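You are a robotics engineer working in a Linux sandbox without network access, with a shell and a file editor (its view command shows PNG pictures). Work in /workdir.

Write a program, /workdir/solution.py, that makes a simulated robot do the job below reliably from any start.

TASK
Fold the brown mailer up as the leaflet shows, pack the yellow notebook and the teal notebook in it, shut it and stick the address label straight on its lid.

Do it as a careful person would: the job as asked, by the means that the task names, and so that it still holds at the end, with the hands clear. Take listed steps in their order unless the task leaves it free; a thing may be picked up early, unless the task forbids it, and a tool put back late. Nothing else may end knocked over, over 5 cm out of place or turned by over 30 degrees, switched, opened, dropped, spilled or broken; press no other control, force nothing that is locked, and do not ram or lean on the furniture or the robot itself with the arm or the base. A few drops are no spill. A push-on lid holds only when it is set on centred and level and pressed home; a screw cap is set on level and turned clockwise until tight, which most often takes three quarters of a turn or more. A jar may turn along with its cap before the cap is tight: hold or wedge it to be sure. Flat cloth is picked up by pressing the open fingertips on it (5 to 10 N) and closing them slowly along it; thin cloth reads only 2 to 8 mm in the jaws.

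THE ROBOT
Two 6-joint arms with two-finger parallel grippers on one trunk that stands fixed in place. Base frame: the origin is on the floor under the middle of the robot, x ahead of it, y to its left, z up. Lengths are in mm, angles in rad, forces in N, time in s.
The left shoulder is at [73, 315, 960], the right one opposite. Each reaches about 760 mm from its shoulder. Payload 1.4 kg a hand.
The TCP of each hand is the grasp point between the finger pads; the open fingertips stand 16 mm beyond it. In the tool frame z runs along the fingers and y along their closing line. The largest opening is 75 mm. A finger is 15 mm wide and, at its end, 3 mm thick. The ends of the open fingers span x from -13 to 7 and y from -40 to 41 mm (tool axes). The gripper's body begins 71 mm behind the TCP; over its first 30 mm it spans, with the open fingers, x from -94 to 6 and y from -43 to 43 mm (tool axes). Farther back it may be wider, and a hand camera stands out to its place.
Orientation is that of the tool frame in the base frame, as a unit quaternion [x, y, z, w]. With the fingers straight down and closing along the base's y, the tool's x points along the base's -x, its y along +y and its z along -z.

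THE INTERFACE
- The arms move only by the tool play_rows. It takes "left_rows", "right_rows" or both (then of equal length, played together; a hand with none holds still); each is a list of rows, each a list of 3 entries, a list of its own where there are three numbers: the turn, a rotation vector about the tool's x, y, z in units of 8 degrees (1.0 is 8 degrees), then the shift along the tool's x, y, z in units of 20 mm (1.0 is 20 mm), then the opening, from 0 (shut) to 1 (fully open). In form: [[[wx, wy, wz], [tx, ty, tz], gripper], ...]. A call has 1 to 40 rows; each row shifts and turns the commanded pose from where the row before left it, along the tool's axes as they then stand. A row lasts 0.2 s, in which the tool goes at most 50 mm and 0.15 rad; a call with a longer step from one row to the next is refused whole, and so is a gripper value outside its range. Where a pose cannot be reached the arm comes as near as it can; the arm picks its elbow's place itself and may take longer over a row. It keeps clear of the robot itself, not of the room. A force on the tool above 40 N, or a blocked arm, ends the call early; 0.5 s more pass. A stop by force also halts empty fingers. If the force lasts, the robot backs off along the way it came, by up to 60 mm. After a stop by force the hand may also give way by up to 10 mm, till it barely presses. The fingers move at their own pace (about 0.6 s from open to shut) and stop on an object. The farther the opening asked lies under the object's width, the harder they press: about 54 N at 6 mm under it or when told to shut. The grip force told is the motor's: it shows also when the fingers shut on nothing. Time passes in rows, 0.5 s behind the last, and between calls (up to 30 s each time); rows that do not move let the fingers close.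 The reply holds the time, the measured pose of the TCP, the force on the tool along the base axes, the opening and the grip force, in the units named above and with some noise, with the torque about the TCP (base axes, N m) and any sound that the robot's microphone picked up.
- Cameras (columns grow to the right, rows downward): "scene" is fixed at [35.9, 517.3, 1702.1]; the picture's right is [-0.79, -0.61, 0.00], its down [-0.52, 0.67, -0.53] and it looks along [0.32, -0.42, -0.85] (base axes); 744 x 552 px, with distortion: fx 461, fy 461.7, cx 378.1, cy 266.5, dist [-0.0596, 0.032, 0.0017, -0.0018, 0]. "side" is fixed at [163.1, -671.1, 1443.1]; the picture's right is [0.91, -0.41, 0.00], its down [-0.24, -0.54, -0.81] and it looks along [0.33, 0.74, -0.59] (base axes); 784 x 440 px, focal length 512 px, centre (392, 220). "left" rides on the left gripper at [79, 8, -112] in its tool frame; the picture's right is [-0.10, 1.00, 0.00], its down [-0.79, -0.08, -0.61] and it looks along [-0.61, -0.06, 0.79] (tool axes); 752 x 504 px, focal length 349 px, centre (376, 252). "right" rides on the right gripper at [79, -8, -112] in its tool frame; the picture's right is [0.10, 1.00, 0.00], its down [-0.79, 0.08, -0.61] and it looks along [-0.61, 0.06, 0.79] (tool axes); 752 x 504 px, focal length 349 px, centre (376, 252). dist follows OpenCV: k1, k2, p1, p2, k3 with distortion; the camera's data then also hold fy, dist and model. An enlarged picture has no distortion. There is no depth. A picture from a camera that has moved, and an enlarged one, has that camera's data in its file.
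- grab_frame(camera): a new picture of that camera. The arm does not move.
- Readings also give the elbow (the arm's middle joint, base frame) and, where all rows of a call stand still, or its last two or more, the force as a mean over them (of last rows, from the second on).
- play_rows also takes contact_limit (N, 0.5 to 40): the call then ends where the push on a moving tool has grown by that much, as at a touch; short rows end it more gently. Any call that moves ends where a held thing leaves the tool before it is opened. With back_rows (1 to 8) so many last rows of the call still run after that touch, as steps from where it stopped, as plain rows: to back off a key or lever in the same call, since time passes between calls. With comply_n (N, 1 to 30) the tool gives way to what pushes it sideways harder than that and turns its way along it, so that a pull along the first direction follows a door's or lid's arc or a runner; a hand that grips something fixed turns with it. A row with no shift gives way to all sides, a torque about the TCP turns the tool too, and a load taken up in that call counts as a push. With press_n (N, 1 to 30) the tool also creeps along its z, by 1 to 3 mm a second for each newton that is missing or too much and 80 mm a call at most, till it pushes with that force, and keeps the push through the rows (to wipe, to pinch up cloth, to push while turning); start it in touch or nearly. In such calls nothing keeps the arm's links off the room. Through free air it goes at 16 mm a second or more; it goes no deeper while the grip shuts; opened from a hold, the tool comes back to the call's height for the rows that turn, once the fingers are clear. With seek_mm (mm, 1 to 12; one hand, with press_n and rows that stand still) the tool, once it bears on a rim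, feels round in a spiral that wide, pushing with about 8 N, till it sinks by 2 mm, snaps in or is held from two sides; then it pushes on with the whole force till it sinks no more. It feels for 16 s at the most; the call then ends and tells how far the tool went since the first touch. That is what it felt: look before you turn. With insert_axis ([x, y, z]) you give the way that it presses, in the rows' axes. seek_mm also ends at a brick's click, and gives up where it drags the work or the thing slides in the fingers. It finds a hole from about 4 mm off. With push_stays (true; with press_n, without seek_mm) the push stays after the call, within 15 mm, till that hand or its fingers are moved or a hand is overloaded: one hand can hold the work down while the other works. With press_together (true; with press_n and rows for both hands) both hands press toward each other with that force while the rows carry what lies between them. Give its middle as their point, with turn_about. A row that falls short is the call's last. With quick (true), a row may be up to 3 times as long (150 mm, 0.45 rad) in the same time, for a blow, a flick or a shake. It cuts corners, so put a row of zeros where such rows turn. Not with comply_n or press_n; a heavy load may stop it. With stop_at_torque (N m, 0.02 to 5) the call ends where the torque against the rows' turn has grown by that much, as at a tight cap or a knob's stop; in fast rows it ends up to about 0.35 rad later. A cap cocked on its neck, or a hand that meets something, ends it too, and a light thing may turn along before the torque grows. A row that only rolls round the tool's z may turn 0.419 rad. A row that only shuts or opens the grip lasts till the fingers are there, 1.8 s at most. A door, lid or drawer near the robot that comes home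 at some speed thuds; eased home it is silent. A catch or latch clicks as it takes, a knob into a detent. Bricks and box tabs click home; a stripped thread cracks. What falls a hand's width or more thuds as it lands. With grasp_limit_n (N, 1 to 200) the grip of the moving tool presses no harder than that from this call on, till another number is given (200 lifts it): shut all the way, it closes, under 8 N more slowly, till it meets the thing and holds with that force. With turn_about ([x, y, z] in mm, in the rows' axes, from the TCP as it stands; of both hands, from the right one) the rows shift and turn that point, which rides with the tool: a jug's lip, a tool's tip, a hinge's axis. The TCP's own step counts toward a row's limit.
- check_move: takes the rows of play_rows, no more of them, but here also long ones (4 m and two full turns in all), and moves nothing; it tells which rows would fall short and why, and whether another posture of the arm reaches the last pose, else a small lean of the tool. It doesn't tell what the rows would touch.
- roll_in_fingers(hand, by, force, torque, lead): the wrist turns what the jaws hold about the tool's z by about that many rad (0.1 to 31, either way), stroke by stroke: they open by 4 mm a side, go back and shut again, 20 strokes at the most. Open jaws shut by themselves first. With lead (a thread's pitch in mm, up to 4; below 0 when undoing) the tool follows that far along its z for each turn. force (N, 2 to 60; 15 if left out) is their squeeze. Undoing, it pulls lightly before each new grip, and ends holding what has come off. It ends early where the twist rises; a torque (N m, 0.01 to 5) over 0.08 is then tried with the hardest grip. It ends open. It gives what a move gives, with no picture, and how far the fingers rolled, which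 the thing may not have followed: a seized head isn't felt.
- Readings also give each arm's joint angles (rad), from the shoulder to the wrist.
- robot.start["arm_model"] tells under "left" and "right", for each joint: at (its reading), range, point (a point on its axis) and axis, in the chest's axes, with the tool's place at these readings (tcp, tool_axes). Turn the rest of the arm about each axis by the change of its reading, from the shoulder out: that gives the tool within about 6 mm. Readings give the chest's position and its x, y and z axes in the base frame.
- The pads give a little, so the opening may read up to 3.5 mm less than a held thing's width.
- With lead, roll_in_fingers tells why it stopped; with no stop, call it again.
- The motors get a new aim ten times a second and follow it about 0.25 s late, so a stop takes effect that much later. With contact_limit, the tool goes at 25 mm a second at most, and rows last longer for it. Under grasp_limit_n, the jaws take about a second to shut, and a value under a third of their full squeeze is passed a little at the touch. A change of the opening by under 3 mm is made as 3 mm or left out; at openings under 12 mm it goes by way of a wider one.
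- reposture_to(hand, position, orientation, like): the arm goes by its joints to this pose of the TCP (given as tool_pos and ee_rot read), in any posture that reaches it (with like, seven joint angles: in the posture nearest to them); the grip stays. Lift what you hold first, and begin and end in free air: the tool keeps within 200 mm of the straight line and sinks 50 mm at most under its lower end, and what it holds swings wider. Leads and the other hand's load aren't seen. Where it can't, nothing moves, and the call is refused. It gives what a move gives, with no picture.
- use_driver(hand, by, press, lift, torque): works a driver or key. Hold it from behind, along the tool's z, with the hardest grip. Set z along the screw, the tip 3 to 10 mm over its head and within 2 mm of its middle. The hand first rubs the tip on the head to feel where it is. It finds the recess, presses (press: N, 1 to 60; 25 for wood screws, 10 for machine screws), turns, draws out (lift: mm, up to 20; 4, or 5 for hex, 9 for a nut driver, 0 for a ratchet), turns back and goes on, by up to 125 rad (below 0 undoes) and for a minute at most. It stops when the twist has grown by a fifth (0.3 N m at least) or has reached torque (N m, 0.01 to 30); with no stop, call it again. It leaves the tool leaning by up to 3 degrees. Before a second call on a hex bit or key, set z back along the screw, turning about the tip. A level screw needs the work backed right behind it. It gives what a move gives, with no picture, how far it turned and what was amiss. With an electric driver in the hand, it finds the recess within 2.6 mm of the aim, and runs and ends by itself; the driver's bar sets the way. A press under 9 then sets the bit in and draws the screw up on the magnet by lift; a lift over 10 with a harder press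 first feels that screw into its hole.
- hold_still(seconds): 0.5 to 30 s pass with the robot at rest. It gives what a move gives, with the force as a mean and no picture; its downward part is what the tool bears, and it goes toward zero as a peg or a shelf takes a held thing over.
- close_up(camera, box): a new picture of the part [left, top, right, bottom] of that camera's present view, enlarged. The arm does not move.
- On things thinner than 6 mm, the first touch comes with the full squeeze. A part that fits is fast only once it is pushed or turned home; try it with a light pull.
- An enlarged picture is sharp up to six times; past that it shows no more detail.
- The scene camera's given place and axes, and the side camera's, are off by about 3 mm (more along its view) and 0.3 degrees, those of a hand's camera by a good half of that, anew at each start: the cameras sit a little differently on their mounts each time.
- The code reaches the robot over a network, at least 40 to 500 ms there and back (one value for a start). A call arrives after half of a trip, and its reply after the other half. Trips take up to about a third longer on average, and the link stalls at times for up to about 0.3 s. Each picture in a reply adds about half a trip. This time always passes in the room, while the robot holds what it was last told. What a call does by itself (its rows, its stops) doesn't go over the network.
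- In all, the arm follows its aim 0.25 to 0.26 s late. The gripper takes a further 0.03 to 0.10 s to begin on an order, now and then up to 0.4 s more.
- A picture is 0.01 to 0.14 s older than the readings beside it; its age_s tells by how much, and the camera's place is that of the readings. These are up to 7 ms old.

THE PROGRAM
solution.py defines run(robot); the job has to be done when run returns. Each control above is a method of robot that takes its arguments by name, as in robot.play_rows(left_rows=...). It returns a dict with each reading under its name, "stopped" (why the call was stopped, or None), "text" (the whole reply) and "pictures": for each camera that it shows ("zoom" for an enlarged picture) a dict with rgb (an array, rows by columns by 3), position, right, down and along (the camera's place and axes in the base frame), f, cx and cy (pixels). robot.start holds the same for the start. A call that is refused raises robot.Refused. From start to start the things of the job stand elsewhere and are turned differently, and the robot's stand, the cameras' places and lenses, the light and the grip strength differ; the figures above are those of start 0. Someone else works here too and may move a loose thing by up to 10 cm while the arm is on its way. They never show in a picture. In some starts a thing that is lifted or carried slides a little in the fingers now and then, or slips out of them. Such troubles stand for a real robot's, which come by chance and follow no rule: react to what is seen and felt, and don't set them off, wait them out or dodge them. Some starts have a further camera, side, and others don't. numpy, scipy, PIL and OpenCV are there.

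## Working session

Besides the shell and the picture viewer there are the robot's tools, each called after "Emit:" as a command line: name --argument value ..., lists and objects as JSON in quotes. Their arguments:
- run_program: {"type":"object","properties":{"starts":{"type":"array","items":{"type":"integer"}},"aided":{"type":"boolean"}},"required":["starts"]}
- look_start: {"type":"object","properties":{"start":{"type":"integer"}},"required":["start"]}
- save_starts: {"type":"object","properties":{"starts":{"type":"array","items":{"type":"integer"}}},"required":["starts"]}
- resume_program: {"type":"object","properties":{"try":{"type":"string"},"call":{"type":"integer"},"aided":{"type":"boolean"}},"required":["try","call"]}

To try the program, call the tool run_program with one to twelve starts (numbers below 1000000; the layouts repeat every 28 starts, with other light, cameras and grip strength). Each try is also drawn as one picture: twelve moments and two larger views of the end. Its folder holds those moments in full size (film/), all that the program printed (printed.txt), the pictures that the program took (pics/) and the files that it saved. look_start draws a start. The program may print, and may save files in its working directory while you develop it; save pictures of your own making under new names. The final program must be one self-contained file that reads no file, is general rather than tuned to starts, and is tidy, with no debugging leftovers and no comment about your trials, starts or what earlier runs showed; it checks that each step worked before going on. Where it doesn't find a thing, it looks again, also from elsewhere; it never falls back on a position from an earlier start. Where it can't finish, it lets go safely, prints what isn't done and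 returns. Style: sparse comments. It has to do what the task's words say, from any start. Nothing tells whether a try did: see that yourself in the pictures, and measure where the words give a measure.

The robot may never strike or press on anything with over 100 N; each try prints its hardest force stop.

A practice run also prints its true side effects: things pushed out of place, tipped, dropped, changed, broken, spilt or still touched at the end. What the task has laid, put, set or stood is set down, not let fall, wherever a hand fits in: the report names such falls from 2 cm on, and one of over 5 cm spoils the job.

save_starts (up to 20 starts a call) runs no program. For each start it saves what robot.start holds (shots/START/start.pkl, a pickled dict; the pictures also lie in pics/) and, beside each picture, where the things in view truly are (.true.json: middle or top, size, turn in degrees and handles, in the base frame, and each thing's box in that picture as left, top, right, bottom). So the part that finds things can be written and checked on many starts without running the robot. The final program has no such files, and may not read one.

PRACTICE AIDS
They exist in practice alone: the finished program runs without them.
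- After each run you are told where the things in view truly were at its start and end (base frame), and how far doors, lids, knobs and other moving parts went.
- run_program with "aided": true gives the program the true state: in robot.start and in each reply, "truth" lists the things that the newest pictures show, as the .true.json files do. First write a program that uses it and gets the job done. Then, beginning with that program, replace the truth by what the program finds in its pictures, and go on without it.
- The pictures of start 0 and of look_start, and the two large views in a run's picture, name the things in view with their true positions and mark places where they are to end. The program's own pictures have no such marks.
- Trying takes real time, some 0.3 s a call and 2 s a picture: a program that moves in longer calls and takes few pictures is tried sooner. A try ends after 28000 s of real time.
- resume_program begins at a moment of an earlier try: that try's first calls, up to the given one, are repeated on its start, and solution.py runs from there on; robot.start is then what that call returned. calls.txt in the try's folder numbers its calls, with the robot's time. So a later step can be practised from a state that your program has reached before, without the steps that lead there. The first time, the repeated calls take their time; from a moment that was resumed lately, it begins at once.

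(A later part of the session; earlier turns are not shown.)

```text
truly, parts that move: brown mailer left front ear turns from 90 (shut) to 0 (open) degrees: -0 at the start, -26.6 to 150.2 on the way, 89.5 at the end; brown mailer right front ear turns from 90 (shut) to 0 (open) degrees: -0 at the start, -26.6 to 146.1 on the way, 89.5 at the end; brown mailer front wall turns from 90 (shut) to 0 (open) degrees: 0 at the start, 0 to 145.6 on the way, 89.2 at the end; brown mailer left wall top turns from 90 (shut) to 0 (open) degrees: 0 at the start, -0.4 to 98.7 on the way, 80.4 at the end; brown mailer left inner wall turns from 90 (shut) to 0 (open) degrees: 0 at the start, -0.1 to 110.2 on the way, 98.6 at the end; brown mailer left outer wall turns from 90 (shut) to 0 (open) degrees: 0 at the start, -0.1 to 90.6 on the way, 89.5 at the end; brown mailer right outer wall turns from 90 (shut) to 0 (open) degrees: 0 at the start, -0.1 to 90.5 on the way, 89.5 at the end; brown mailer right wall top turns from 90 (shut) to 0 (open) degrees: 0 at the start, 0 to 98 on the way, 82.7 at the end

start 941411: the program ran to its end; ended at 1296 s after 488 calls; force stops 0; side effects: none; picture: runs/078_start941411/film.png
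truly, at the start (base frame, mm): brown mailer middle [513.0, -113.0, 761.0], turned 36.0 degrees; yellow notebook middle [529.0, 329.0, 815.0], turned 0.0 degrees; brown mailer inside top [511.0, -109.0, 763.0], turned 36.0 degrees; teal notebook middle [545.0, 275.0, 815.0], turned 0.0 degrees; address label middle [463.0, -406.0, 835.0], turned -109.0 degrees; brown mailer left inner wall middle [370.0, -217.0, 761.0], turned to 0.0 degrees (shut 90.0, open 0.0); brown mailer left wall top middle [392.0, -201.0, 761.0], turned to 0.0 degrees (shut 90.0, open 0.0); brown mailer left outer wall middle [414.0, -185.0, 761.0], turned to 0.0 degrees (shut 90.0, open 0.0); brown mailer left back ear middle [364.0, -116.0, 761.0], turned to 0.0 degrees (shut 90.0, open 0.0); brown mailer left front ear middle [465.0, -254.0, 761.0], turned to -0.0 degrees (shut 90.0, open 0.0); brown mailer tuck flap middle [365.0, 92.0, 761.0], turned to 0.0 degrees (shut 90.0, open 0.0); brown mailer left lid wing middle [326.0, -33.0, 761.0], turned to 0.0 degrees (shut 90.0, open 0.0); brown mailer back wall middle [462.0, -43.0, 761.0], turned to -0.0 degrees (shut 90.0, open 0.0); brown mailer lid middle [412.0, 26.0, 761.0], turned to -0.0 degrees (shut 90.0, open 0.0); brown mailer front wall middle [564.0, -182.0, 761.0], turned to 0.0 degrees (shut 90.0, open 0.0); label feeder middle [501.0, -420.0, 797.0], turned -109.0 degrees
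truly, at the end (base frame, mm): brown mailer middle [417.0, -61.0, 761.0], turned -91.0 degrees; yellow notebook middle [430.0, -69.0, 774.0], turned -1.0 degrees; brown mailer inside top [421.0, -61.0, 763.0], turned -91.0 degrees; teal notebook middle [431.0, -65.0, 767.0], turned -1.0 degrees; address label middle [418.0, -60.0, 809.0], turned -91.0 degrees; label feeder middle [501.0, -420.0, 797.0], turned -109.0 degrees; brown mailer right wall top middle [416.0, -156.0, 810.0], turned to 81.9 degrees (shut 90.0, open 0.0); brown mailer right front ear middle [380.0, -156.0, 785.0], turned to 89.5 degrees (shut 90.0, open 0.0); brown mailer right outer wall middle [415.0, -160.0, 786.0], turned to 89.5 degrees (shut 90.0, open 0.0); brown mailer right inner wall middle [416.0, -152.0, 787.0], turned to 97.1 degrees (shut 90.0, open 0.0); brown mailer right lid wing middle [414.0, -147.0, 790.0], turned to 92.1 degrees (shut 90.0, open 0.0); sample holder middle [536.0, 303.0, 776.0], turned -74.0 degrees; brown mailer right back ear middle [450.0, -157.0, 784.0], turned to 89.6 degrees (shut 90.0, open 0.0); brown mailer front wall middle [354.0, -60.0, 785.0], turned to 89.3 degrees (shut 90.0, open 0.0); brown mailer tuck flap middle [357.0, -60.0, 784.0], turned to 88.5 degrees (shut 90.0, open 0.0); brown mailer lid middle [417.0, -61.0, 807.0], turned to 90.9 degrees (shut 90.0, open 0.0)
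truly, parts that move: brown mailer left inner wall turns from 90 (shut) to 0 (open) degrees: 0 at the start, -0.1 to 108.3 on the way, 98.3 at the end; brown mailer left wall top turns from 90 (shut) to 0 (open) degrees: 0 at the start, -0.3 to 98.5 on the way, 80.7 at the end; brown mailer left outer wall turns from 90 (shut) to 0 (open) degrees: 0 at the start, -0.1 to 90.6 on the way, 89.5 at the end; brown mailer left back ear turns from 90 (shut) to 0 (open) degrees: 0 at the start, -29.3 to 145 on the way, 89.6 at the end; brown mailer left front ear turns from 90 (shut) to 0 (open) degrees: -0 at the start, -14.4 to 149 on the way, 89.5 at the end; brown mailer tuck flap turns from 90 (shut) to 0 (open) degrees: 0 at the start, -1.5 to 138.7 on the way, 88.5 at the end; brown mailer left lid wing turns from 90 (shut) to 0 (open) degrees: 0 at the start, 0 to 155.1 on the way, 92.6 at the end; brown mailer back wall turns from 90 (shut) to 0 (open) degrees: -0 at the start, -0 to 147 on the way, 91.2 at the end

start 368896: the program ran to its end; ended at 1710 s after 636 calls; force stops 0; side effects: none; picture: runs/078_start368896/film.png
truly, at the start (base frame, mm): brown mailer middle [386.0, 0.0, 761.0], turned -80.0 degrees; yellow notebook middle [586.0, 341.0, 815.0], turned 0.0 degrees; brown mailer inside top [390.0, 1.0, 763.0], turned -80.0 degrees; teal notebook middle [586.0, 285.0, 815.0], turned 0.0 degrees; address label middle [519.0, -202.0, 835.0], turned -87.0 degrees; brown mailer right front ear middle [323.0, -135.0, 761.0], turned to -0.0 degrees (shut 90.0, open 0.0); brown mailer front wall middle [301.0, -15.0, 761.0], turned to 0.0 degrees (shut 90.0, open 0.0); brown mailer right outer wall middle [407.0, -120.0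, 761.0], turned to 0.0 degrees (shut 90.0, open 0.0); brown mailer right wall top middle [412.0, -147.0, 761.0], turned to 0.0 degrees (shut 90.0, open 0.0); brown mailer right inner wall middle [417.0, -174.0, 761.0], turned to 0.0 degrees (shut 90.0, open 0.0); brown mailer right back ear middle [491.0, -105.0, 761.0], turned to 0.0 degrees (shut 90.0, open 0.0); brown mailer back wall middle [471.0, 16.0, 761.0], turned to -0.0 degrees (shut 90.0, open 0.0); brown mailer left front ear middle [280.0, 106.0, 761.0], turned to -0.0 degrees (shut 90.0, open 0.0); brown mailer left outer wall middle [364.0, 121.0, 761.0], turned to 0.0 degrees (shut 90.0, open 0.0); label feeder middle [560.0, -200.0, 797.0], turned -87.0 degrees; brown mailer left wall top middle [359.0, 148.0, 761.0], turned to 0.0 degrees (shut 90.0, open 0.0)
truly, at the end (base frame, mm): brown mailer middle [386.0, -7.0, 761.0], turned -89.0 degrees; yellow notebook middle [399.0, -15.0, 774.0], turned 1.0 degrees; brown mailer inside top [390.0, -7.0, 763.0], turned -89.0 degrees; teal notebook middle [400.0, -18.0, 767.0], turned 1.0 degrees; address label middle [491.0, -209.0, 802.0], turned -93.0 degrees; brown mailer right wall top middle [387.0, -102.0, 810.0], turned to 83.1 degrees (shut 90.0, open 0.0); brown mailer left wall top middle [384.0, 88.0, 810.0], turned to 80.6 degrees (shut 90.0, open 0.0); brown mailer right front ear middle [352.0, -103.0, 785.0], turned to 89.5 degrees (shut 90.0, open 0.0); brown mailer left front ear middle [349.0, 88.0, 785.0], turned to 89.5 degrees (shut 90.0, open 0.0); brown mailer right outer wall middle [387.0, -105.0, 786.0], turned to 89.4 degrees (shut 90.0, open 0.0); brown mailer left outer wall middle [384.0, 92.0, 786.0], turned to 89.5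 degrees (shut 90.0, open 0.0); brown mailer right inner wall middle [387.0, -98.0, 787.0], turned to 96.0 degrees (shut 90.0, open 0.0); brown mailer right lid wing middle [386.0, -94.0, 790.0], turned to 88.7 degrees (shut 90.0, open 0.0); brown mailer left inner wall middle [384.0, 85.0, 787.0], turned to 98.4 degrees (shut 90.0, open 0.0); brown mailer left lid wing middle [383.0, 80.0, 790.0], turned to 88.7 degrees (shut 90.0, open 0.0); brown mailer right back ear middle [422.0, -102.0, 784.0], turned to 89.6 degrees (shut 90.0, open 0.0)
truly, parts that move: brown mailer right front ear turns from 90 (shut) to 0 (open) degrees: -0 at the start, -24.7 to 148.2 on the way, 89.5 at the end; brown mailer front wall turns from 90 (shut) to 0 (open) degrees: 0 at the start, 0 to 145 on the way, 89.1 at the end; brown mailer right outer wall turns from 90 (shut) to 0 (open) degrees: 0 at the start, -0.1 to 90.6 on the way, 89.4 at the end; brown mailer right wall top turns from 90 (shut) to 0 (open) degrees: 0 at the start, 0 to 97.7 on the way, 83.1 at the end; brown mailer right inner wall turns from 90 (shut) to 0 (open) degrees: 0 at the start, -0.1 to 110.2 on the way, 96 at the end; brown mailer right back ear turns from 90 (shut) to 0 (open) degrees: 0 at the start, -27.9 to 144.9 on the way, 89.6 at the end; brown mailer back wall turns from 90 (shut) to 0 (open) degrees: -0 at the start, -0 to 146.6 on the way, 91.4 at the end; brown mailer left front ear turns from 90 (shut) to 0 (open) degrees: -0 at the start, -24.7 to 153.8 on the way, 89.5 at the end
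Trying again to stick the label on: the label is not in sight.
Trying again to stick the label on: the label is not in sight.
Trying again to stick the label on: the label is not in sight.
Trying again to stick the label on: the label is not in sight.
Trying again to stick the label on: the label is not in the fingers.
Stopped: could not stick the label on. Not done: stick the label on, shut the lid, smooth the label down.

start 724945: the program ran to its end; ended at 1435 s after 502 calls; force stops 0; side effects: none; picture: runs/078_start724945/film.png
truly, at the start (base frame, mm): brown mailer middle [410.0, -5.0, 761.0], turned -52.0 degrees; yellow notebook middle [384.0, 397.0, 815.0], turned 180.0 degrees; brown mailer inside top [413.0, -2.0, 763.0], turned -52.0 degrees; teal notebook middle [353.0, 350.0, 815.0], turned 180.0 degrees; address label middle [520.0, -297.0, 835.0], turned -118.0 degrees; sample holder middle [369.0, 373.0, 776.0], turned -123.0 degrees; brown mailer left back ear middle [402.0, 144.0, 761.0], turned to 0.0 degrees (shut 90.0, open 0.0); brown mailer left inner wall middle [301.0, 135.0, 761.0], turned to 0.0 degrees (shut 90.0, open 0.0); brown mailer left lid wing middle [483.0, 185.0, 761.0], turned to 0.0 degrees (shut 90.0, open 0.0); brown mailer left wall top middle [318.0, 113.0, 761.0], turned to 0.0 degrees (shut 90.0, open 0.0); brown mailer left outer wall middle [335.0, 92.0, 761.0], turned to 0.0 degrees (shut 90.0, open 0.0); brown mailer front wall middle [342.0, -58.0, 761.0], turned to 0.0 degrees (shut 90.0, open 0.0); brown mailer left front ear middle [268.0, 39.0, 761.0], turned to -0.0 degrees (shut 90.0, open 0.0); brown mailer right front ear middle [418.0, -154.0, 761.0], turned to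 -0.0 degrees (shut 90.0, open 0.0); brown mailer back wall middle [478.0, 49.0, 761.0], turned to -0.0 degrees (shut 90.0, open 0.0); brown mailer lid middle [545.0, 101.0, 761.0], turned to -0.0 degrees (shut 90.0, open 0.0)
truly, at the end (base frame, mm): brown mailer middle [402.0, -12.0, 761.0], turned -90.0 degrees; brown mailer inside top [406.0, -12.0, 763.0], turned -90.0 degrees; address label middle [402.0, -12.0, 809.0], turned -90.0 degrees; sample holder middle [369.0, 373.0, 776.0], turned -123.0 degrees; label feeder middle [556.0, -317.0, 797.0], turned -118.0 degrees; brown mailer right wall top middle [402.0, -107.0, 810.0], turned to 87.0 degrees (shut 90.0, open 0.0); brown mailer right front ear middle [367.0, -107.0, 785.0], turned to 89.5 degrees (shut 90.0, open 0.0); brown mailer right outer wall middle [402.0, -110.0, 786.0], turned to 89.4 degrees (shut 90.0, open 0.0); brown mailer right inner wall middle [402.0, -103.0, 786.0], turned to 92.1 degrees (shut 90.0, open 0.0); brown mailer right lid wing middle [401.0, -98.0, 790.0], turned to 90.8 degrees (shut 90.0, open 0.0); brown mailer left wall top middle [403.0, 84.0, 810.0], turned to 84.7 degrees (shut 90.0, open 0.0); brown mailer left front ear middle [367.0, 84.0, 785.0], turned to 89.5 degrees (shut 90.0, open 0.0); brown mailer right back ear middle [437.0, -107.0, 784.0], turned to 89.6 degrees (shut 90.0, open 0.0); brown mailer left outer wall middle [403.0, 87.0, 786.0], turned to 89.4 degrees (shut 90.0, open 0.0); brown mailer left inner wall middle [403.0, 80.0, 787.0], turned to 94.4 degrees (shut 90.0, open 0.0); brown mailer left lid wing middle [401.0, 76.0, 790.0], turned to 88.7 degrees (shut 90.0, open 0.0)
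truly, parts that move: brown mailer left back ear turns from 90 (shut) to 0 (open) degrees: 0 at the start, -29.5 to 151.6 on the way, 89.6 at the end; brown mailer left inner wall turns from 90 (shut) to 0 (open) degrees: 0 at the start, -0.1 to 110.3 on the way, 94.4 at the end; brown mailer left lid wing turns from 90 (shut) to 0 (open) degrees: 0 at the start, 0 to 153.1 on the way, 88.7 at the end; brown mailer left wall top turns from 90 (shut) to 0 (open) degrees: 0 at the start, -0.1 to 98.8 on the way, 84.7 at the end; brown mailer left outer wall turns from 90 (shut) to 0 (open) degrees: 0 at the start, -0.1 to 90.6 on the way, 89.4 at the end; brown mailer front wall turns from 90 (shut) to 0 (open) degrees: 0 at the start, 0 to 145.4 on the way, 89.1 at the end; brown mailer left front ear turns from 90 (shut) to 0 (open) degrees: -0 at the start, -25.8 to 145.9 on the way, 89.5 at the end; brown mailer right front ear turns from 90 (shut) to 0 (open) degrees: -0 at the start, -25.8 to 145.5 on the way, 89.5 at the end

start 639857: the program ran to its end; ended at 1275 s after 492 calls; force stops 0; side effects: none; picture: runs/078_start639857/film.png
truly, at the start (base frame, mm): brown mailer middle [531.0, -132.0, 761.0], turned 33.0 degrees; yellow notebook middle [559.0, 272.0, 815.0], turned 180.0 degrees; brown mailer inside top [528.0, -129.0, 763.0], turned 33.0 degrees; teal notebook middle [555.0, 216.0, 815.0], turned 180.0 degrees; address label middle [431.0, -350.0, 835.0], turned -124.0 degrees; brown mailer tuck flap middle [392.0, 79.0, 761.0], turned to -0.0 degrees (shut 90.0, open 0.0); brown mailer left back ear middle [381.0, -128.0, 761.0], turned to 0.0 degrees (shut 90.0, open 0.0); brown mailer left inner wall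 middle [383.0, -229.0, 761.0], turned to 0.0 degrees (shut 90.0, open 0.0); brown mailer left wall top middle [405.0, -214.0, 761.0], turned to 0.0 degrees (shut 90.0, open 0.0); brown mailer left lid wing middle [348.0, -44.0, 761.0], turned to 0.0 degrees (shut 90.0, open 0.0); brown mailer left outer wall middle [428.0, -199.0, 761.0], turned to 0.0 degrees (shut 90.0, open 0.0); brown mailer lid middle [437.0, 11.0, 761.0], turned to -0.0 degrees (shut 90.0, open 0.0); brown mailer right lid wing middle [523.0, 70.0, 761.0], turned to 0.0 degrees (shut 90.0, open 0.0); brown mailer left front ear middle [475.0, -271.0, 761.0], turned to -0.0 degrees (shut 90.0, open 0.0); brown mailer back wall middle [483.0, -60.0, 761.0], turned to -0.0 degrees (shut 90.0, open 0.0); label feeder middle [464.0, -372.0, 797.0], turned -124.0 degrees
truly, at the end (base frame, mm): brown mailer middle [401.0, -56.0, 761.0], turned -91.0 degrees; yellow notebook middle [415.0, -60.0, 774.0], turned -1.0 degrees; brown mailer inside top [405.0, -56.0, 763.0], turned -91.0 degrees; teal notebook middle [415.0, -61.0, 767.0], turned -1.0 degrees; address label middle [401.0, -56.0, 809.0], turned -90.0 degrees; label feeder middle [464.0, -372.0, 797.0], turned -124.0 degrees; brown mailer right wall top middle [400.0, -151.0, 810.0], turned to 88.0 degrees (shut 90.0, open 0.0); brown mailer right front ear middle [365.0, -151.0, 785.0], turned to 89.5 degrees (shut 90.0, open 0.0); brown mailer right outer wall middle [400.0, -155.0, 786.0], turned to 89.4 degrees (shut 90.0, open 0.0); brown mailer right inner wall middle [400.0, -147.0, 786.0], turned to 91.2 degrees (shut 90.0, open 0.0); brown mailer right lid wing middle [399.0, -143.0, 790.0], turned to 90.9 degrees (shut 90.0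, open 0.0); brown mailer right back ear middle [435.0, -151.0, 784.0], turned to 89.6 degrees (shut 90.0, open 0.0); sample holder middle [557.0, 241.0, 776.0], turned -94.0 degrees; brown mailer lid middle [401.0, -56.0, 807.0], turned to 90.8 degrees (shut 90.0, open 0.0); brown mailer front wall middle [338.0, -55.0, 785.0], turned to 89.1 degrees (shut 90.0, open 0.0); brown mailer tuck flap middle [341.0, -56.0, 784.0], turned to 88.7 degrees (shut 90.0, open 0.0)
truly, parts that move: brown mailer tuck flap turns from 90 (shut) to 0 (open) degrees: -0 at the start, -0 to 142.4 on the way, 88.7 at the end; brown mailer left back ear turns from 90 (shut) to 0 (open) degrees: 0 at the start, -27.9 to 145 on the way, 89.6 at the end; brown mailer left inner wall turns from 90 (shut) to 0 (open) degrees: 0 at the start, -0.1 to 110.3 on the way, 99.5 at the end; brown mailer left wall top turns from 90 (shut) to 0 (open) degrees: 0 at the start, -0.1 to 98.9 on the way, 79.5 at the end; brown mailer left lid wing turns from 90 (shut) to 0 (open) degrees: 0 at the start, 0 to 152.4 on the way, 89.7 at the end; brown mailer left outer wall turns from 90 (shut) to 0 (open) degrees: 0 at the start, -0.1 to 90.6 on the way, 89.5 at the end; brown mailer lid turns from 90 (shut) to 0 (open) degrees: -0 at the start, -6.1 to 90.8 on the way, 90.8 at the end; brown mailer right lid wing turns from 90 (shut) to 0 (open) degrees: 0 at the start, 0 to 152.4 on the way, 90.9 at the end

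start 973878: the program ran to its end; ended at 1744 s after 596 calls; force stops 0; side effects: none; picture: runs/078_start973878/film.png
truly, at the start (base frame, mm): brown mailer middle [351.0, 180.0, 761.0], turned -70.0 degrees; yellow notebook middle [329.0, 475.0, 815.0], turned -180.0 degrees; brown mailer inside top [355.0, 182.0, 763.0], turned -70.0 degrees; teal notebook middle [309.0, 423.0, 815.0], turned -180.0 degrees; address label middle [291.0, -187.0, 835.0], turned -93.0 degrees; brown mailer right front ear middle [314.0, 36.0, 761.0], turned to -0.0 degrees (shut 90.0, open 0.0); brown mailer left outer wall middle [308.0, 295.0, 761.0], turned to 0.0 degrees (shut 90.0, open 0.0); brown mailer left wall top middle [299.0, 321.0, 761.0], turned to 0.0 degrees (shut 90.0, open 0.0); brown mailer left front ear middle [228.0, 265.0, 761.0], turned to -0.0 degrees (shut 90.0, open 0.0); brown mailer left inner wall middle [289.0, 346.0, 761.0], turned to 0.0 degrees (shut 90.0, open 0.0); brown mailer front wall middle [270.0, 150.0, 761.0], turned to 0.0 degrees (shut 90.0, open 0.0); brown mailer right outer wall middle [394.0, 65.0, 761.0], turned to 0.0 degrees (shut 90.0, open 0.0); brown mailer left back ear middle [388.0, 325.0, 761.0], turned to 0.0 degrees (shut 90.0, open 0.0); brown mailer right wall top middle [403.0, 40.0, 761.0], turned to 0.0 degrees (shut 90.0, open 0.0); brown mailer right inner wall middle [413.0, 15.0, 761.0], turned to 0.0 degrees (shut 90.0, open 0.0); sample holder middle [319.0, 449.0, 776.0], turned -112.0 degrees
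truly, at the end (base frame, mm): brown mailer middle [401.0, 45.0, 761.0], turned -81.0 degrees; yellow notebook middle [413.0, 50.0, 774.0], turned 9.0 degrees; teal notebook middle [414.0, 48.0, 767.0], turned 9.0 degrees; address label middle [401.0, 46.0, 809.0], turned -81.0 degrees; sample holder middle [317.0, 445.0, 776.0], turned -111.0 degrees; label feeder middle [332.0, -189.0, 797.0], turned -93.0 degrees; brown mailer left wall top middle [386.0, 139.0, 810.0], turned to 83.2 degrees (shut 90.0, open 0.0); brown mailer left outer wall middle [385.0, 142.0, 786.0], turned to 89.4 degrees (shut 90.0, open 0.0); brown mailer left front ear middle [351.0, 133.0, 785.0], turned to 89.5 degrees (shut 90.0, open 0.0); brown mailer left inner wall middle [386.0, 135.0, 787.0], turned to 95.9 degrees (shut 90.0, open 0.0); brown mailer left lid wing middle [386.0, 130.0, 790.0], turned to 92.3 degrees (shut 90.0, open 0.0); brown mailer left back ear middle [420.0, 144.0, 784.0], turned to 89.6 degrees (shut 90.0, open 0.0); brown mailer right wall top middle [416.0, -49.0, 810.0], turned to 82.4 degrees (shut 90.0, open 0.0); brown mailer right front ear middle [381.0, -55.0, 785.0], turned to 89.5 degrees (shut 90.0, open 0.0); brown mailer lid middle [401.0, 45.0, 807.0], turned to 90.8 degrees (shut 90.0, open 0.0); brown mailer right outer wall middle [416.0, -52.0, 786.0], turned to 89.5 degrees (shut 90.0, open 0.0)
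truly, parts that move: brown mailer right front ear turns from 90 (shut) to 0 (open) degrees: -0 at the start, -19 to 147.1 on the way, 89.5 at the end; brown mailer left outer wall turns from 90 (shut) to 0 (open) degrees: 0 at the start, -0.1 to 90.6 on the way, 89.4 at the end; brown mailer left wall top turns from 90 (shut) to 0 (open) degrees: 0 at the start, 0 to 98.7 on the way, 83.2 at the end; brown mailer left front ear turns from 90 (shut) to 0 (open) degrees: -0 at the start, -19 to 151.2 on the way, 89.5 at the end; brown mailer left inner wall turns from 90 (shut) to 0 (open) degrees: 0 at the start, -1.4 to 106.4 on the way, 95.9 at the end; brown mailer front wall turns from 90 (shut) to 0 (open) degrees: 0 at the start, 0 to 142.9 on the way, 89.1 at the end; brown mailer right outer wall turns from 90 (shut) to 0 (open) degrees: 0 at the start, -0.1 to 90.7 on the way, 89.5 at the end; brown mailer left back ear turns from 90 (shut) to 0 (open) degrees: 0 at the start, -27.5 to 149.8 on the way, 89.6 at the end

start 533777: the program ran to its end; ended at 1581 s after 563 calls; force stops 1, the hardest at 40 N; side effects: none; picture: runs/078_start533777/film.png
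truly, at the start (base frame, mm): brown mailer middle [544.0, -162.0, 761.0], turned 109.0 degrees; yellow notebook middle [426.0, 253.0, 815.0], turned -180.0 degrees; brown mailer inside top [540.0, -163.0, 763.0], turned 109.0 degrees; teal notebook middle [421.0, 197.0, 815.0], turned -180.0 degrees; address label middle [545.0, -441.0, 835.0], turned -120.0 degrees; brown mailer tuck flap middle [305.0, -246.0, 761.0], turned to -0.0 degrees (shut 90.0, open 0.0); brown mailer lid middle [382.0, -219.0, 761.0], turned to 0.0 degrees (shut 90.0, open 0.0); brown mailer right lid wing middle [345.0, -121.0, 761.0], turned to 0.0 degrees (shut 90.0, open 0.0); brown mailer left lid wing middle [414.0, -318.0, 761.0], turned to 0.0 degrees (shut 90.0, open 0.0); brown mailer back wall middle [462.0, -190.0, 761.0], turned to 0.0 degrees (shut 90.0, open 0.0); brown mailer right back ear middle [422.0, -75.0, 761.0], turned to 0.0 degrees (shut 90.0, open 0.0); brown mailer left back ear middle [504.0, -305.0, 761.0], turned to 0.0 degrees (shut 90.0, open 0.0); sample holder middle [423.0, 225.0, 776.0], turned -95.0 degrees; brown mailer right inner wall middle [485.0, 5.0, 761.0], turned to 0.0 degrees (shut 90.0, open 0.0); brown mailer right wall top middle [494.0, -20.0, 761.0], turned to 0.0 degrees (shut 90.0, open 0.0); brown mailer right outer wall middle [503.0, -46.0, 761.0], turned to 0.0 degrees (shut 90.0, open 0.0)
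truly, at the end (base frame, mm): brown mailer middle [397.0, -30.0, 761.0], turned -90.0 degrees; yellow notebook middle [410.0, -33.0, 774.0], turned 0.0 degrees; brown mailer inside top [401.0, -30.0, 763.0], turned -90.0 degrees; teal notebook middle [411.0, -29.0, 767.0], turned 0.0 degrees; address label middle [396.0, -33.0, 809.0], turned -90.0 degrees; sample holder middle [424.0, 225.0, 776.0], turned -96.0 degrees; brown mailer right wall top middle [396.0, -125.0, 810.0], turned to 81.7 degrees (shut 90.0, open 0.0); brown mailer right front ear middle [361.0, -125.0, 785.0], turned to 89.5 degrees (shut 90.0, open 0.0); brown mailer right outer wall middle [396.0, -128.0, 786.0], turned to 89.5 degrees (shut 90.0, open 0.0); brown mailer right inner wall middle [396.0, -121.0, 787.0], turned to 97.3 degrees (shut 90.0, open 0.0); brown mailer right lid wing middle [395.0, -117.0, 790.0], turned to 89.3 degrees (shut 90.0, open 0.0); brown mailer right back ear middle [431.0, -125.0, 784.0], turned to 89.6 degrees (shut 90.0, open 0.0); label feeder middle [580.0, -461.0, 797.0], turned -120.0 degrees; brown mailer left wall top middle [398.0, 65.0, 810.0], turned to 81.0 degrees (shut 90.0, open 0.0); brown mailer left front ear middle [362.0, 66.0, 785.0], turned to 89.5 degrees (shut 90.0, open 0.0); brown mailer left outer wall middle [398.0, 69.0, 786.0], turned to 89.5 degrees (shut 90.0, open 0.0)
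truly, parts that move: brown mailer tuck flap turns from 90 (shut) to 0 (open) degrees: -0 at the start, -0 to 143 on the way, 88.7 at the end; brown mailer lid turns from 90 (shut) to 0 (open) degrees: 0 at the start, -2.2 to 90.8 on the way, 90.8 at the end; brown mailer right lid wing turns from 90 (shut) to 0 (open) degrees: 0 at the start, -2 to 151.6 on the way, 89.3 at the end; brown mailer left lid wing turns from 90 (shut) to 0 (open) degrees: 0 at the start, 0 to 151.7 on the way, 88.8 at the end; brown mailer back wall turns from 90 (shut) to 0 (open) degrees: 0 at the start, 0 to 146.9 on the way, 91.4 at the end; brown mailer right back ear turns from 90 (shut) to 0 (open) degrees: 0 at the start, -29.1 to 146.5 on the way, 89.6 at the end; brown mailer left back ear turns from 90 (shut) to 0 (open) degrees: 0 at the start, -13.9 to 144.4 on the way, 89.6 at the end; brown mailer right inner wall turns from 90 (shut) to 0 (open) degrees: 0 at the start, 0 to 110.2 on the way, 97.3 at the end
Trying again to lift the front wall: stopped in row 7 (right hand): the force on the tool passed its limit at 40 N (the readings are from after the stop); the commanded pose is now the measured one.
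Trying again to fold a side wall: the tabs have not clicked.

start 274866: the program ran to its end; ended at 1409 s after 503 calls; force stops 0; side effects: none; picture: runs/078_start274866/film.png
truly, at the start (base frame, mm): brown mailer middle [458.0, 233.0, 761.0], turned -157.0 degrees; yellow notebook middle [471.0, 473.0, 815.0], turned 0.0 degrees; brown mailer inside top [460.0, 230.0, 763.0], turned -157.0 degrees; teal notebook middle [500.0, 425.0, 815.0], turned 0.0 degrees; address label middle [375.0, -206.0, 835.0], turned -108.0 degrees; brown mailer right back ear middle [379.0, 107.0, 761.0], turned to 0.0 degrees (shut 90.0, open 0.0); brown mailer right inner wall middle [296.0, 164.0, 761.0], turned to 0.0 degrees (shut 90.0, open 0.0); brown mailer right lid wing middle [430.0, 32.0, 761.0], turned to 0.0 degrees (shut 90.0, open 0.0); brown mailer right wall top middle [320.0, 175.0, 761.0], turned to 0.0 degrees (shut 90.0, open 0.0); brown mailer right outer wall middle [345.0, 186.0, 761.0], turned to 0.0 degrees (shut 90.0, open 0.0); label feeder middle [413.0, -218.0, 797.0], turned -108.0 degrees; brown mailer right front ear middle [312.0, 264.0, 761.0], turned to -0.0 degrees (shut 90.0, open 0.0); brown mailer lid middle [525.0, 75.0, 761.0], turned to -0.0 degrees (shut 90.0, open 0.0); brown mailer back wall middle [492.0, 153.0, 761.0], turned to -0.0 degrees (shut 90.0, open 0.0); brown mailer tuck flap middle [557.0, 0.0, 761.0], turned to -0.0 degrees (shut 90.0, open 0.0); sample holder middle [485.0, 449.0, 776.0], turned -58.0 degrees
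truly, at the end (base frame, mm): brown mailer middle [403.0, 50.0, 761.0], turned -90.0 degrees; yellow notebook middle [417.0, 43.0, 774.0], turned 0.0 degrees; brown mailer inside top [407.0, 50.0, 763.0], turned -90.0 degrees; teal notebook middle [417.0, 49.0, 767.0], turned 0.0 degrees; address label middle [406.0, 48.0, 809.0], turned -90.0 degrees; label feeder middle [413.0, -218.0, 797.0], turned -108.0 degrees; sample holder middle [486.0, 449.0, 776.0], turned -58.0 degrees; brown mailer left wall top middle [404.0, 146.0, 810.0], turned to 81.1 degrees (shut 90.0, open 0.0); brown mailer left front ear middle [369.0, 146.0, 785.0], turned to 89.5 degrees (shut 90.0, open 0.0); brown mailer left outer wall middle [404.0, 149.0, 786.0], turned to 89.5 degrees (shut 90.0, open 0.0); brown mailer left inner wall middle [404.0, 142.0, 787.0], turned to 97.9 degrees (shut 90.0, open 0.0); brown mailer left lid wing middle [402.0, 137.0, 790.0], turned to 90.8 degrees (shut 90.0, open 0.0); brown mailer left back ear middle [439.0, 145.0, 784.0], turned to 89.6 degrees (shut 90.0, open 0.0); brown mailer front wall middle [340.0, 51.0, 785.0], turned to 89.1 degrees (shut 90.0, open 0.0); brown mailer tuck flap middle [343.0, 51.0, 784.0], turned to 88.7 degrees (shut 90.0, open 0.0); brown mailer lid middle [404.0, 50.0, 807.0], turned to 90.8 degrees (shut 90.0, open 0.0)
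truly, parts that move: brown mailer right back ear turns from 90 (shut) to 0 (open) degrees: 0 at the start, -27.7 to 145.1 on the way, 89.6 at the end; brown mailer right inner wall turns from 90 (shut) to 0 (open) degrees: 0 at the start, -0.1 to 107.2 on the way, 93 at the end; brown mailer right lid wing turns from 90 (shut) to 0 (open) degrees: 0 at the start, -0.9 to 153.3 on the way, 91.4 at the end; brown mailer right wall top turns from 90 (shut) to 0 (open) degrees: 0 at the start, 0 to 98.1 on the way, 86.1 at the end; brown mailer right outer wall turns from 90 (shut) to 0 (open) degrees: 0 at the start, -0.1 to 90.6 on the way, 89.4 at the end; brown mailer right front ear turns from 90 (shut) to 0 (open) degrees: -0 at the start, -21.9 to 145.9 on the way, 89.5 at the end; brown mailer lid turns from 90 (shut) to 0 (open) degrees: -0 at the start, -2.4 to 90.8 on the way, 90.8 at the end; brown mailer back wall turns from 90 (shut) to 0 (open) degrees: -0 at the start, -0 to 146 on the way, 91.4 at the end

start 481880: the program ran to its end; ended at 1352 s after 498 calls; force stops 0; side effects: none; picture: runs/078_start481880/film.png
truly, at the start (base frame, mm): brown mailer middle [456.0, 115.0, 761.0], turned -112.0 degrees; yellow notebook middle [471.0, 447.0, 815.0], turned 0.0 degrees; brown mailer inside top [459.0, 114.0, 763.0], turned -112.0 degrees; teal notebook middle [454.0, 394.0, 815.0], turned 0.0 degrees; address label middle [429.0, -273.0, 835.0], turned -84.0 degrees; brown mailer right front ear middle [331.0, 34.0, 761.0], turned to -0.0 degrees (shut 90.0, open 0.0); brown mailer left front ear middle [423.0, 261.0, 761.0], turned to -0.0 degrees (shut 90.0, open 0.0); brown mailer front wall middle [376.0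, 148.0, 761.0], turned to 0.0 degrees (shut 90.0, open 0.0); brown mailer right inner wall middle [389.0, -49.0, 761.0], turned to 0.0 degrees (shut 90.0, open 0.0); brown mailer right wall top middle [399.0, -24.0, 761.0], turned to 0.0 degrees (shut 90.0, open 0.0); brown mailer right outer wall middle [409.0, 2.0, 761.0], turned to 0.0 degrees (shut 90.0, open 0.0); brown mailer left outer wall middle [502.0, 229.0, 761.0], turned to 0.0 degrees (shut 90.0, open 0.0); brown mailer left wall top middle [512.0, 254.0, 761.0], turned to 0.0 degrees (shut 90.0, open 0.0); brown mailer left inner wall middle [522.0, 279.0, 761.0], turned to 0.0 degrees (shut 90.0, open 0.0); sample holder middle [463.0, 421.0, 776.0], turned -107.0 degrees; brown mailer right back ear middle [489.0, -30.0, 761.0], turned to 0.0 degrees (shut 90.0, open 0.0)
truly, at the end (base frame, mm): brown mailer middle [405.0, -7.0, 761.0], turned -91.0 degrees; yellow notebook middle [419.0, -9.0, 774.0], turned -1.0 degrees; brown mailer inside top [409.0, -7.0, 763.0], turned -91.0 degrees; teal notebook middle [419.0, -14.0, 767.0], turned -1.0 degrees; address label middle [405.0, -8.0, 809.0], turned -91.0 degrees; sample holder middle [462.0, 420.0, 776.0], turned -108.0 degrees; label feeder middle [469.0, -269.0, 797.0], turned -84.0 degrees; brown mailer right wall top middle [404.0, -103.0, 810.0], turned to 79.8 degrees (shut 90.0, open 0.0); brown mailer right outer wall middle [404.0, -106.0, 786.0], turned to 89.5 degrees (shut 90.0, open 0.0); brown mailer left wall top middle [407.0, 88.0, 810.0], turned to 85.4 degrees (shut 90.0, open 0.0); brown mailer right inner wall middle [404.0, -99.0, 787.0], turned to 99.2 degrees (shut 90.0, open 0.0); brown mailer right lid wing middle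 [403.0, -95.0, 790.0], turned to 88.7 degrees (shut 90.0, open 0.0); brown mailer left front ear middle [371.0, 88.0, 785.0], turned to 89.5 degrees (shut 90.0, open 0.0); brown mailer left outer wall middle [407.0, 91.0, 786.0], turned to 89.4 degrees (shut 90.0, open 0.0); brown mailer right back ear middle [439.0, -103.0, 784.0], turned to 89.6 degrees (shut 90.0, open 0.0); brown mailer left inner wall middle [407.0, 84.0, 786.0], turned to 93.7 degrees (shut 90.0, open 0.0)
truly, parts that move: brown mailer right front ear turns from 90 (shut) to 0 (open) degrees: -0 at the start, -27.9 to 147.4 on the way, 89.5 at the end; brown mailer left front ear turns from 90 (shut) to 0 (open) degrees: -0 at the start, -27.9 to 148.9 on the way, 89.5 at the end; brown mailer front wall turns from 90 (shut) to 0 (open) degrees: 0 at the start, 0 to 146.2 on the way, 89.1 at the end; brown mailer right inner wall turns from 90 (shut) to 0 (open) degrees: 0 at the start, -0.1 to 108.8 on the way, 99.2 at the end; brown mailer right wall top turns from 90 (shut) to 0 (open) degrees: 0 at the start, -0.1 to 98.2 on the way, 79.8 at the end; brown mailer right outer wall turns from 90 (shut) to 0 (open) degrees: 0 at the start, -0.1 to 90.6 on the way, 89.5 at the end; brown mailer left outer wall turns from 90 (shut) to 0 (open) degrees: 0 at the start, -0.1 to 90.6 on the way, 89.4 at the end; brown mailer left wall top turns from 90 (shut) to 0 (open) degrees: 0 at the start, -0.1 to 98.9 on the way, 85.4 at the end

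start 200387: the program ran to its end; ended at 1349 s after 501 calls; force stops 0; side effects: none; picture: runs/078_start200387/film.png
truly, at the start (base frame, mm): brown mailer middle [400.0, 119.0, 761.0], turned 163.0 degrees; yellow notebook middle [401.0, 386.0, 815.0], turned 180.0 degrees; brown mailer inside top [399.0, 116.0, 763.0], turned 163.0 degrees; teal notebook middle [405.0, 330.0, 815.0], turned 180.0 degrees; address label middle [278.0, -277.0, 835.0], turned -113.0 degrees; brown mailer right lid wing middle [249.0, -16.0, 761.0], turned to 0.0 degrees (shut 90.0, open 0.0); brown mailer lid middle [349.0, -44.0, 761.0], turned to -0.0 degrees (shut 90.0, open 0.0); brown mailer right back ear middle [258.0, 74.0, 761.0], turned to 0.0 degrees (shut 90.0, open 0.0); brown mailer back wall middle [374.0, 37.0, 761.0], turned to -0.0 degrees (shut 90.0, open 0.0); brown mailer tuck flap middle [325.0, -122.0, 761.0], turned to -0.0 degrees (shut 90.0, open 0.0); brown mailer right front ear middle [309.0, 237.0, 761.0], turned to -0.0 degrees (shut 90.0, open 0.0); brown mailer right outer wall middle [283.0, 156.0, 761.0], turned to 0.0 degrees (shut 90.0, open 0.0); brown mailer right wall top middle [257.0, 164.0, 761.0], turned to 0.0 degrees (shut 90.0, open 0.0); brown mailer right inner wall middle [232.0, 172.0, 761.0], turned to 0.0 degrees (shut 90.0, open 0.0); brown mailer left lid wing middle [448.0, -78.0, 761.0], turned to 0.0 degrees (shut 90.0, open 0.0); brown mailer front wall middle [426.0, 202.0, 761.0], turned to 0.0 degrees (shut 90.0, open 0.0)
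truly, at the end (base frame, mm): brown mailer middle [384.0, -45.0, 761.0], turned -90.0 degrees; yellow notebook middle [398.0, -48.0, 774.0], turned 0.0 degrees; brown mailer inside top [388.0, -45.0, 763.0], turned -90.0 degrees; teal notebook middle [398.0, -45.0, 767.0], turned 0.0 degrees; address label middle [382.0, -44.0, 809.0], turned -89.0 degrees; label feeder middle [315.0, -293.0, 797.0], turned -113.0 degrees; sample holder middle [403.0, 358.0, 776.0], turned -85.0 degrees; brown mailer right wall top middle [385.0, -140.0, 810.0], turned to 81.1 degrees (shut 90.0, open 0.0); brown mailer right front ear middle [350.0, -140.0, 785.0], turned to 89.5 degrees (shut 90.0, open 0.0); brown mailer right outer wall middle [385.0, -144.0, 786.0], turned to 89.5 degrees (shut 90.0, open 0.0); brown mailer right inner wall middle [385.0, -136.0, 787.0], turned to 98.0 degrees (shut 90.0, open 0.0); brown mailer right lid wing middle [384.0, -131.0, 790.0], turned to 92.2 degrees (shut 90.0, open 0.0); brown mailer right back ear middle [420.0, -140.0, 784.0], turned to 89.6 degrees (shut 90.0, open 0.0); brown mailer left wall top middle [383.0, 50.0, 810.0], turned to 82.9 degrees (shut 90.0, open 0.0); brown mailer lid middle [385.0, -45.0, 807.0], turned to 90.9 degrees (shut 90.0, open 0.0); brown mailer left front ear middle [348.0, 50.0, 785.0], turned to 89.5 degrees (shut 90.0, open 0.0)
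truly, parts that move: brown mailer right lid wing turns from 90 (shut) to 0 (open) degrees: 0 at the start, -0.3 to 154.8 on the way, 92.2 at the end; brown mailer lid turns from 90 (shut) to 0 (open) degrees: -0 at the start, -4.4 to 90.9 on the way, 90.9 at the end; brown mailer right back ear turns from 90 (shut) to 0 (open) degrees: 0 at the start, -31 to 148.8 on the way, 89.6 at the end; brown mailer back wall turns from 90 (shut) to 0 (open) degrees: -0 at the start, -0 to 147.3 on the way, 91.3 at the end; brown mailer tuck flap turns from 90 (shut) to 0 (open) degrees: -0 at the start, -0 to 145.2 on the way, 88.6 at the end; brown mailer right front ear turns from 90 (shut) to 0 (open) degrees: -0 at the start, -27.6 to 142.7 on the way, 89.5 at the end; brown mailer right outer wall turns from 90 (shut) to 0 (open) degrees: 0 at the start, -0.1 to 90.6 on the way, 89.5 at the end; brown mailer right wall top turns from 90 (shut) to 0 (open) degrees: 0 at the start, 0 to 98.4 on the way, 81.1 at the end
```

```bash
cd /workdir; cmp solution.py old/ctx19/tidy1.py && echo same; ls runs/078_start368896; cat runs/078_start*/printed.txt; tail -130 runs/078_start368896/calls.txt | cut -c1-130 | head -20
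```

```text
same
calls.txt
film
film.png
pics
printed.txt
solution.py
Trying again to stick the label on: the label is not in sight.
Trying again to stick the label on: the label is not in sight.
Trying again to stick the label on: the label is not in sight.
Trying again to stick the label on: the label is not in sight.
Trying again to stick the label on: the label is not in the fingers.
Stopped: could not stick the label on. Not done: stick the label on, shut the lid, smooth the label down.
Trying again to lift the front wall: stopped in row 7 (right hand): the force on the tool passed its limit at 40 N (the readings are from after the stop); the commanded pose is now the measured one.
Trying again to fold a side wall: the tabs have not clicked.
507 1402.1 s play_rows
508 1402.2 s grab_frame
509 1407.0 s play_rows
510 1407.2 s grab_frame
511 1409.6 s play_rows
512 1409.8 s grab_frame
513 1411.3 s play_rows
514 1412.5 s play_rows
515 1414.4 s play_rows
516 1418.7 s play_rows
517 1422.7 s play_rows
518 1422.8 s grab_frame
519 1423.1 s close_up
520 1426.5 s play_rows
521 1430.9 s play_rows
522 1431.0 s grab_frame
523 1435.0 s play_rows
524 1440.8 s play_rows
525 1440.9 s grab_frame
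526 1446.4 s play_rows
```

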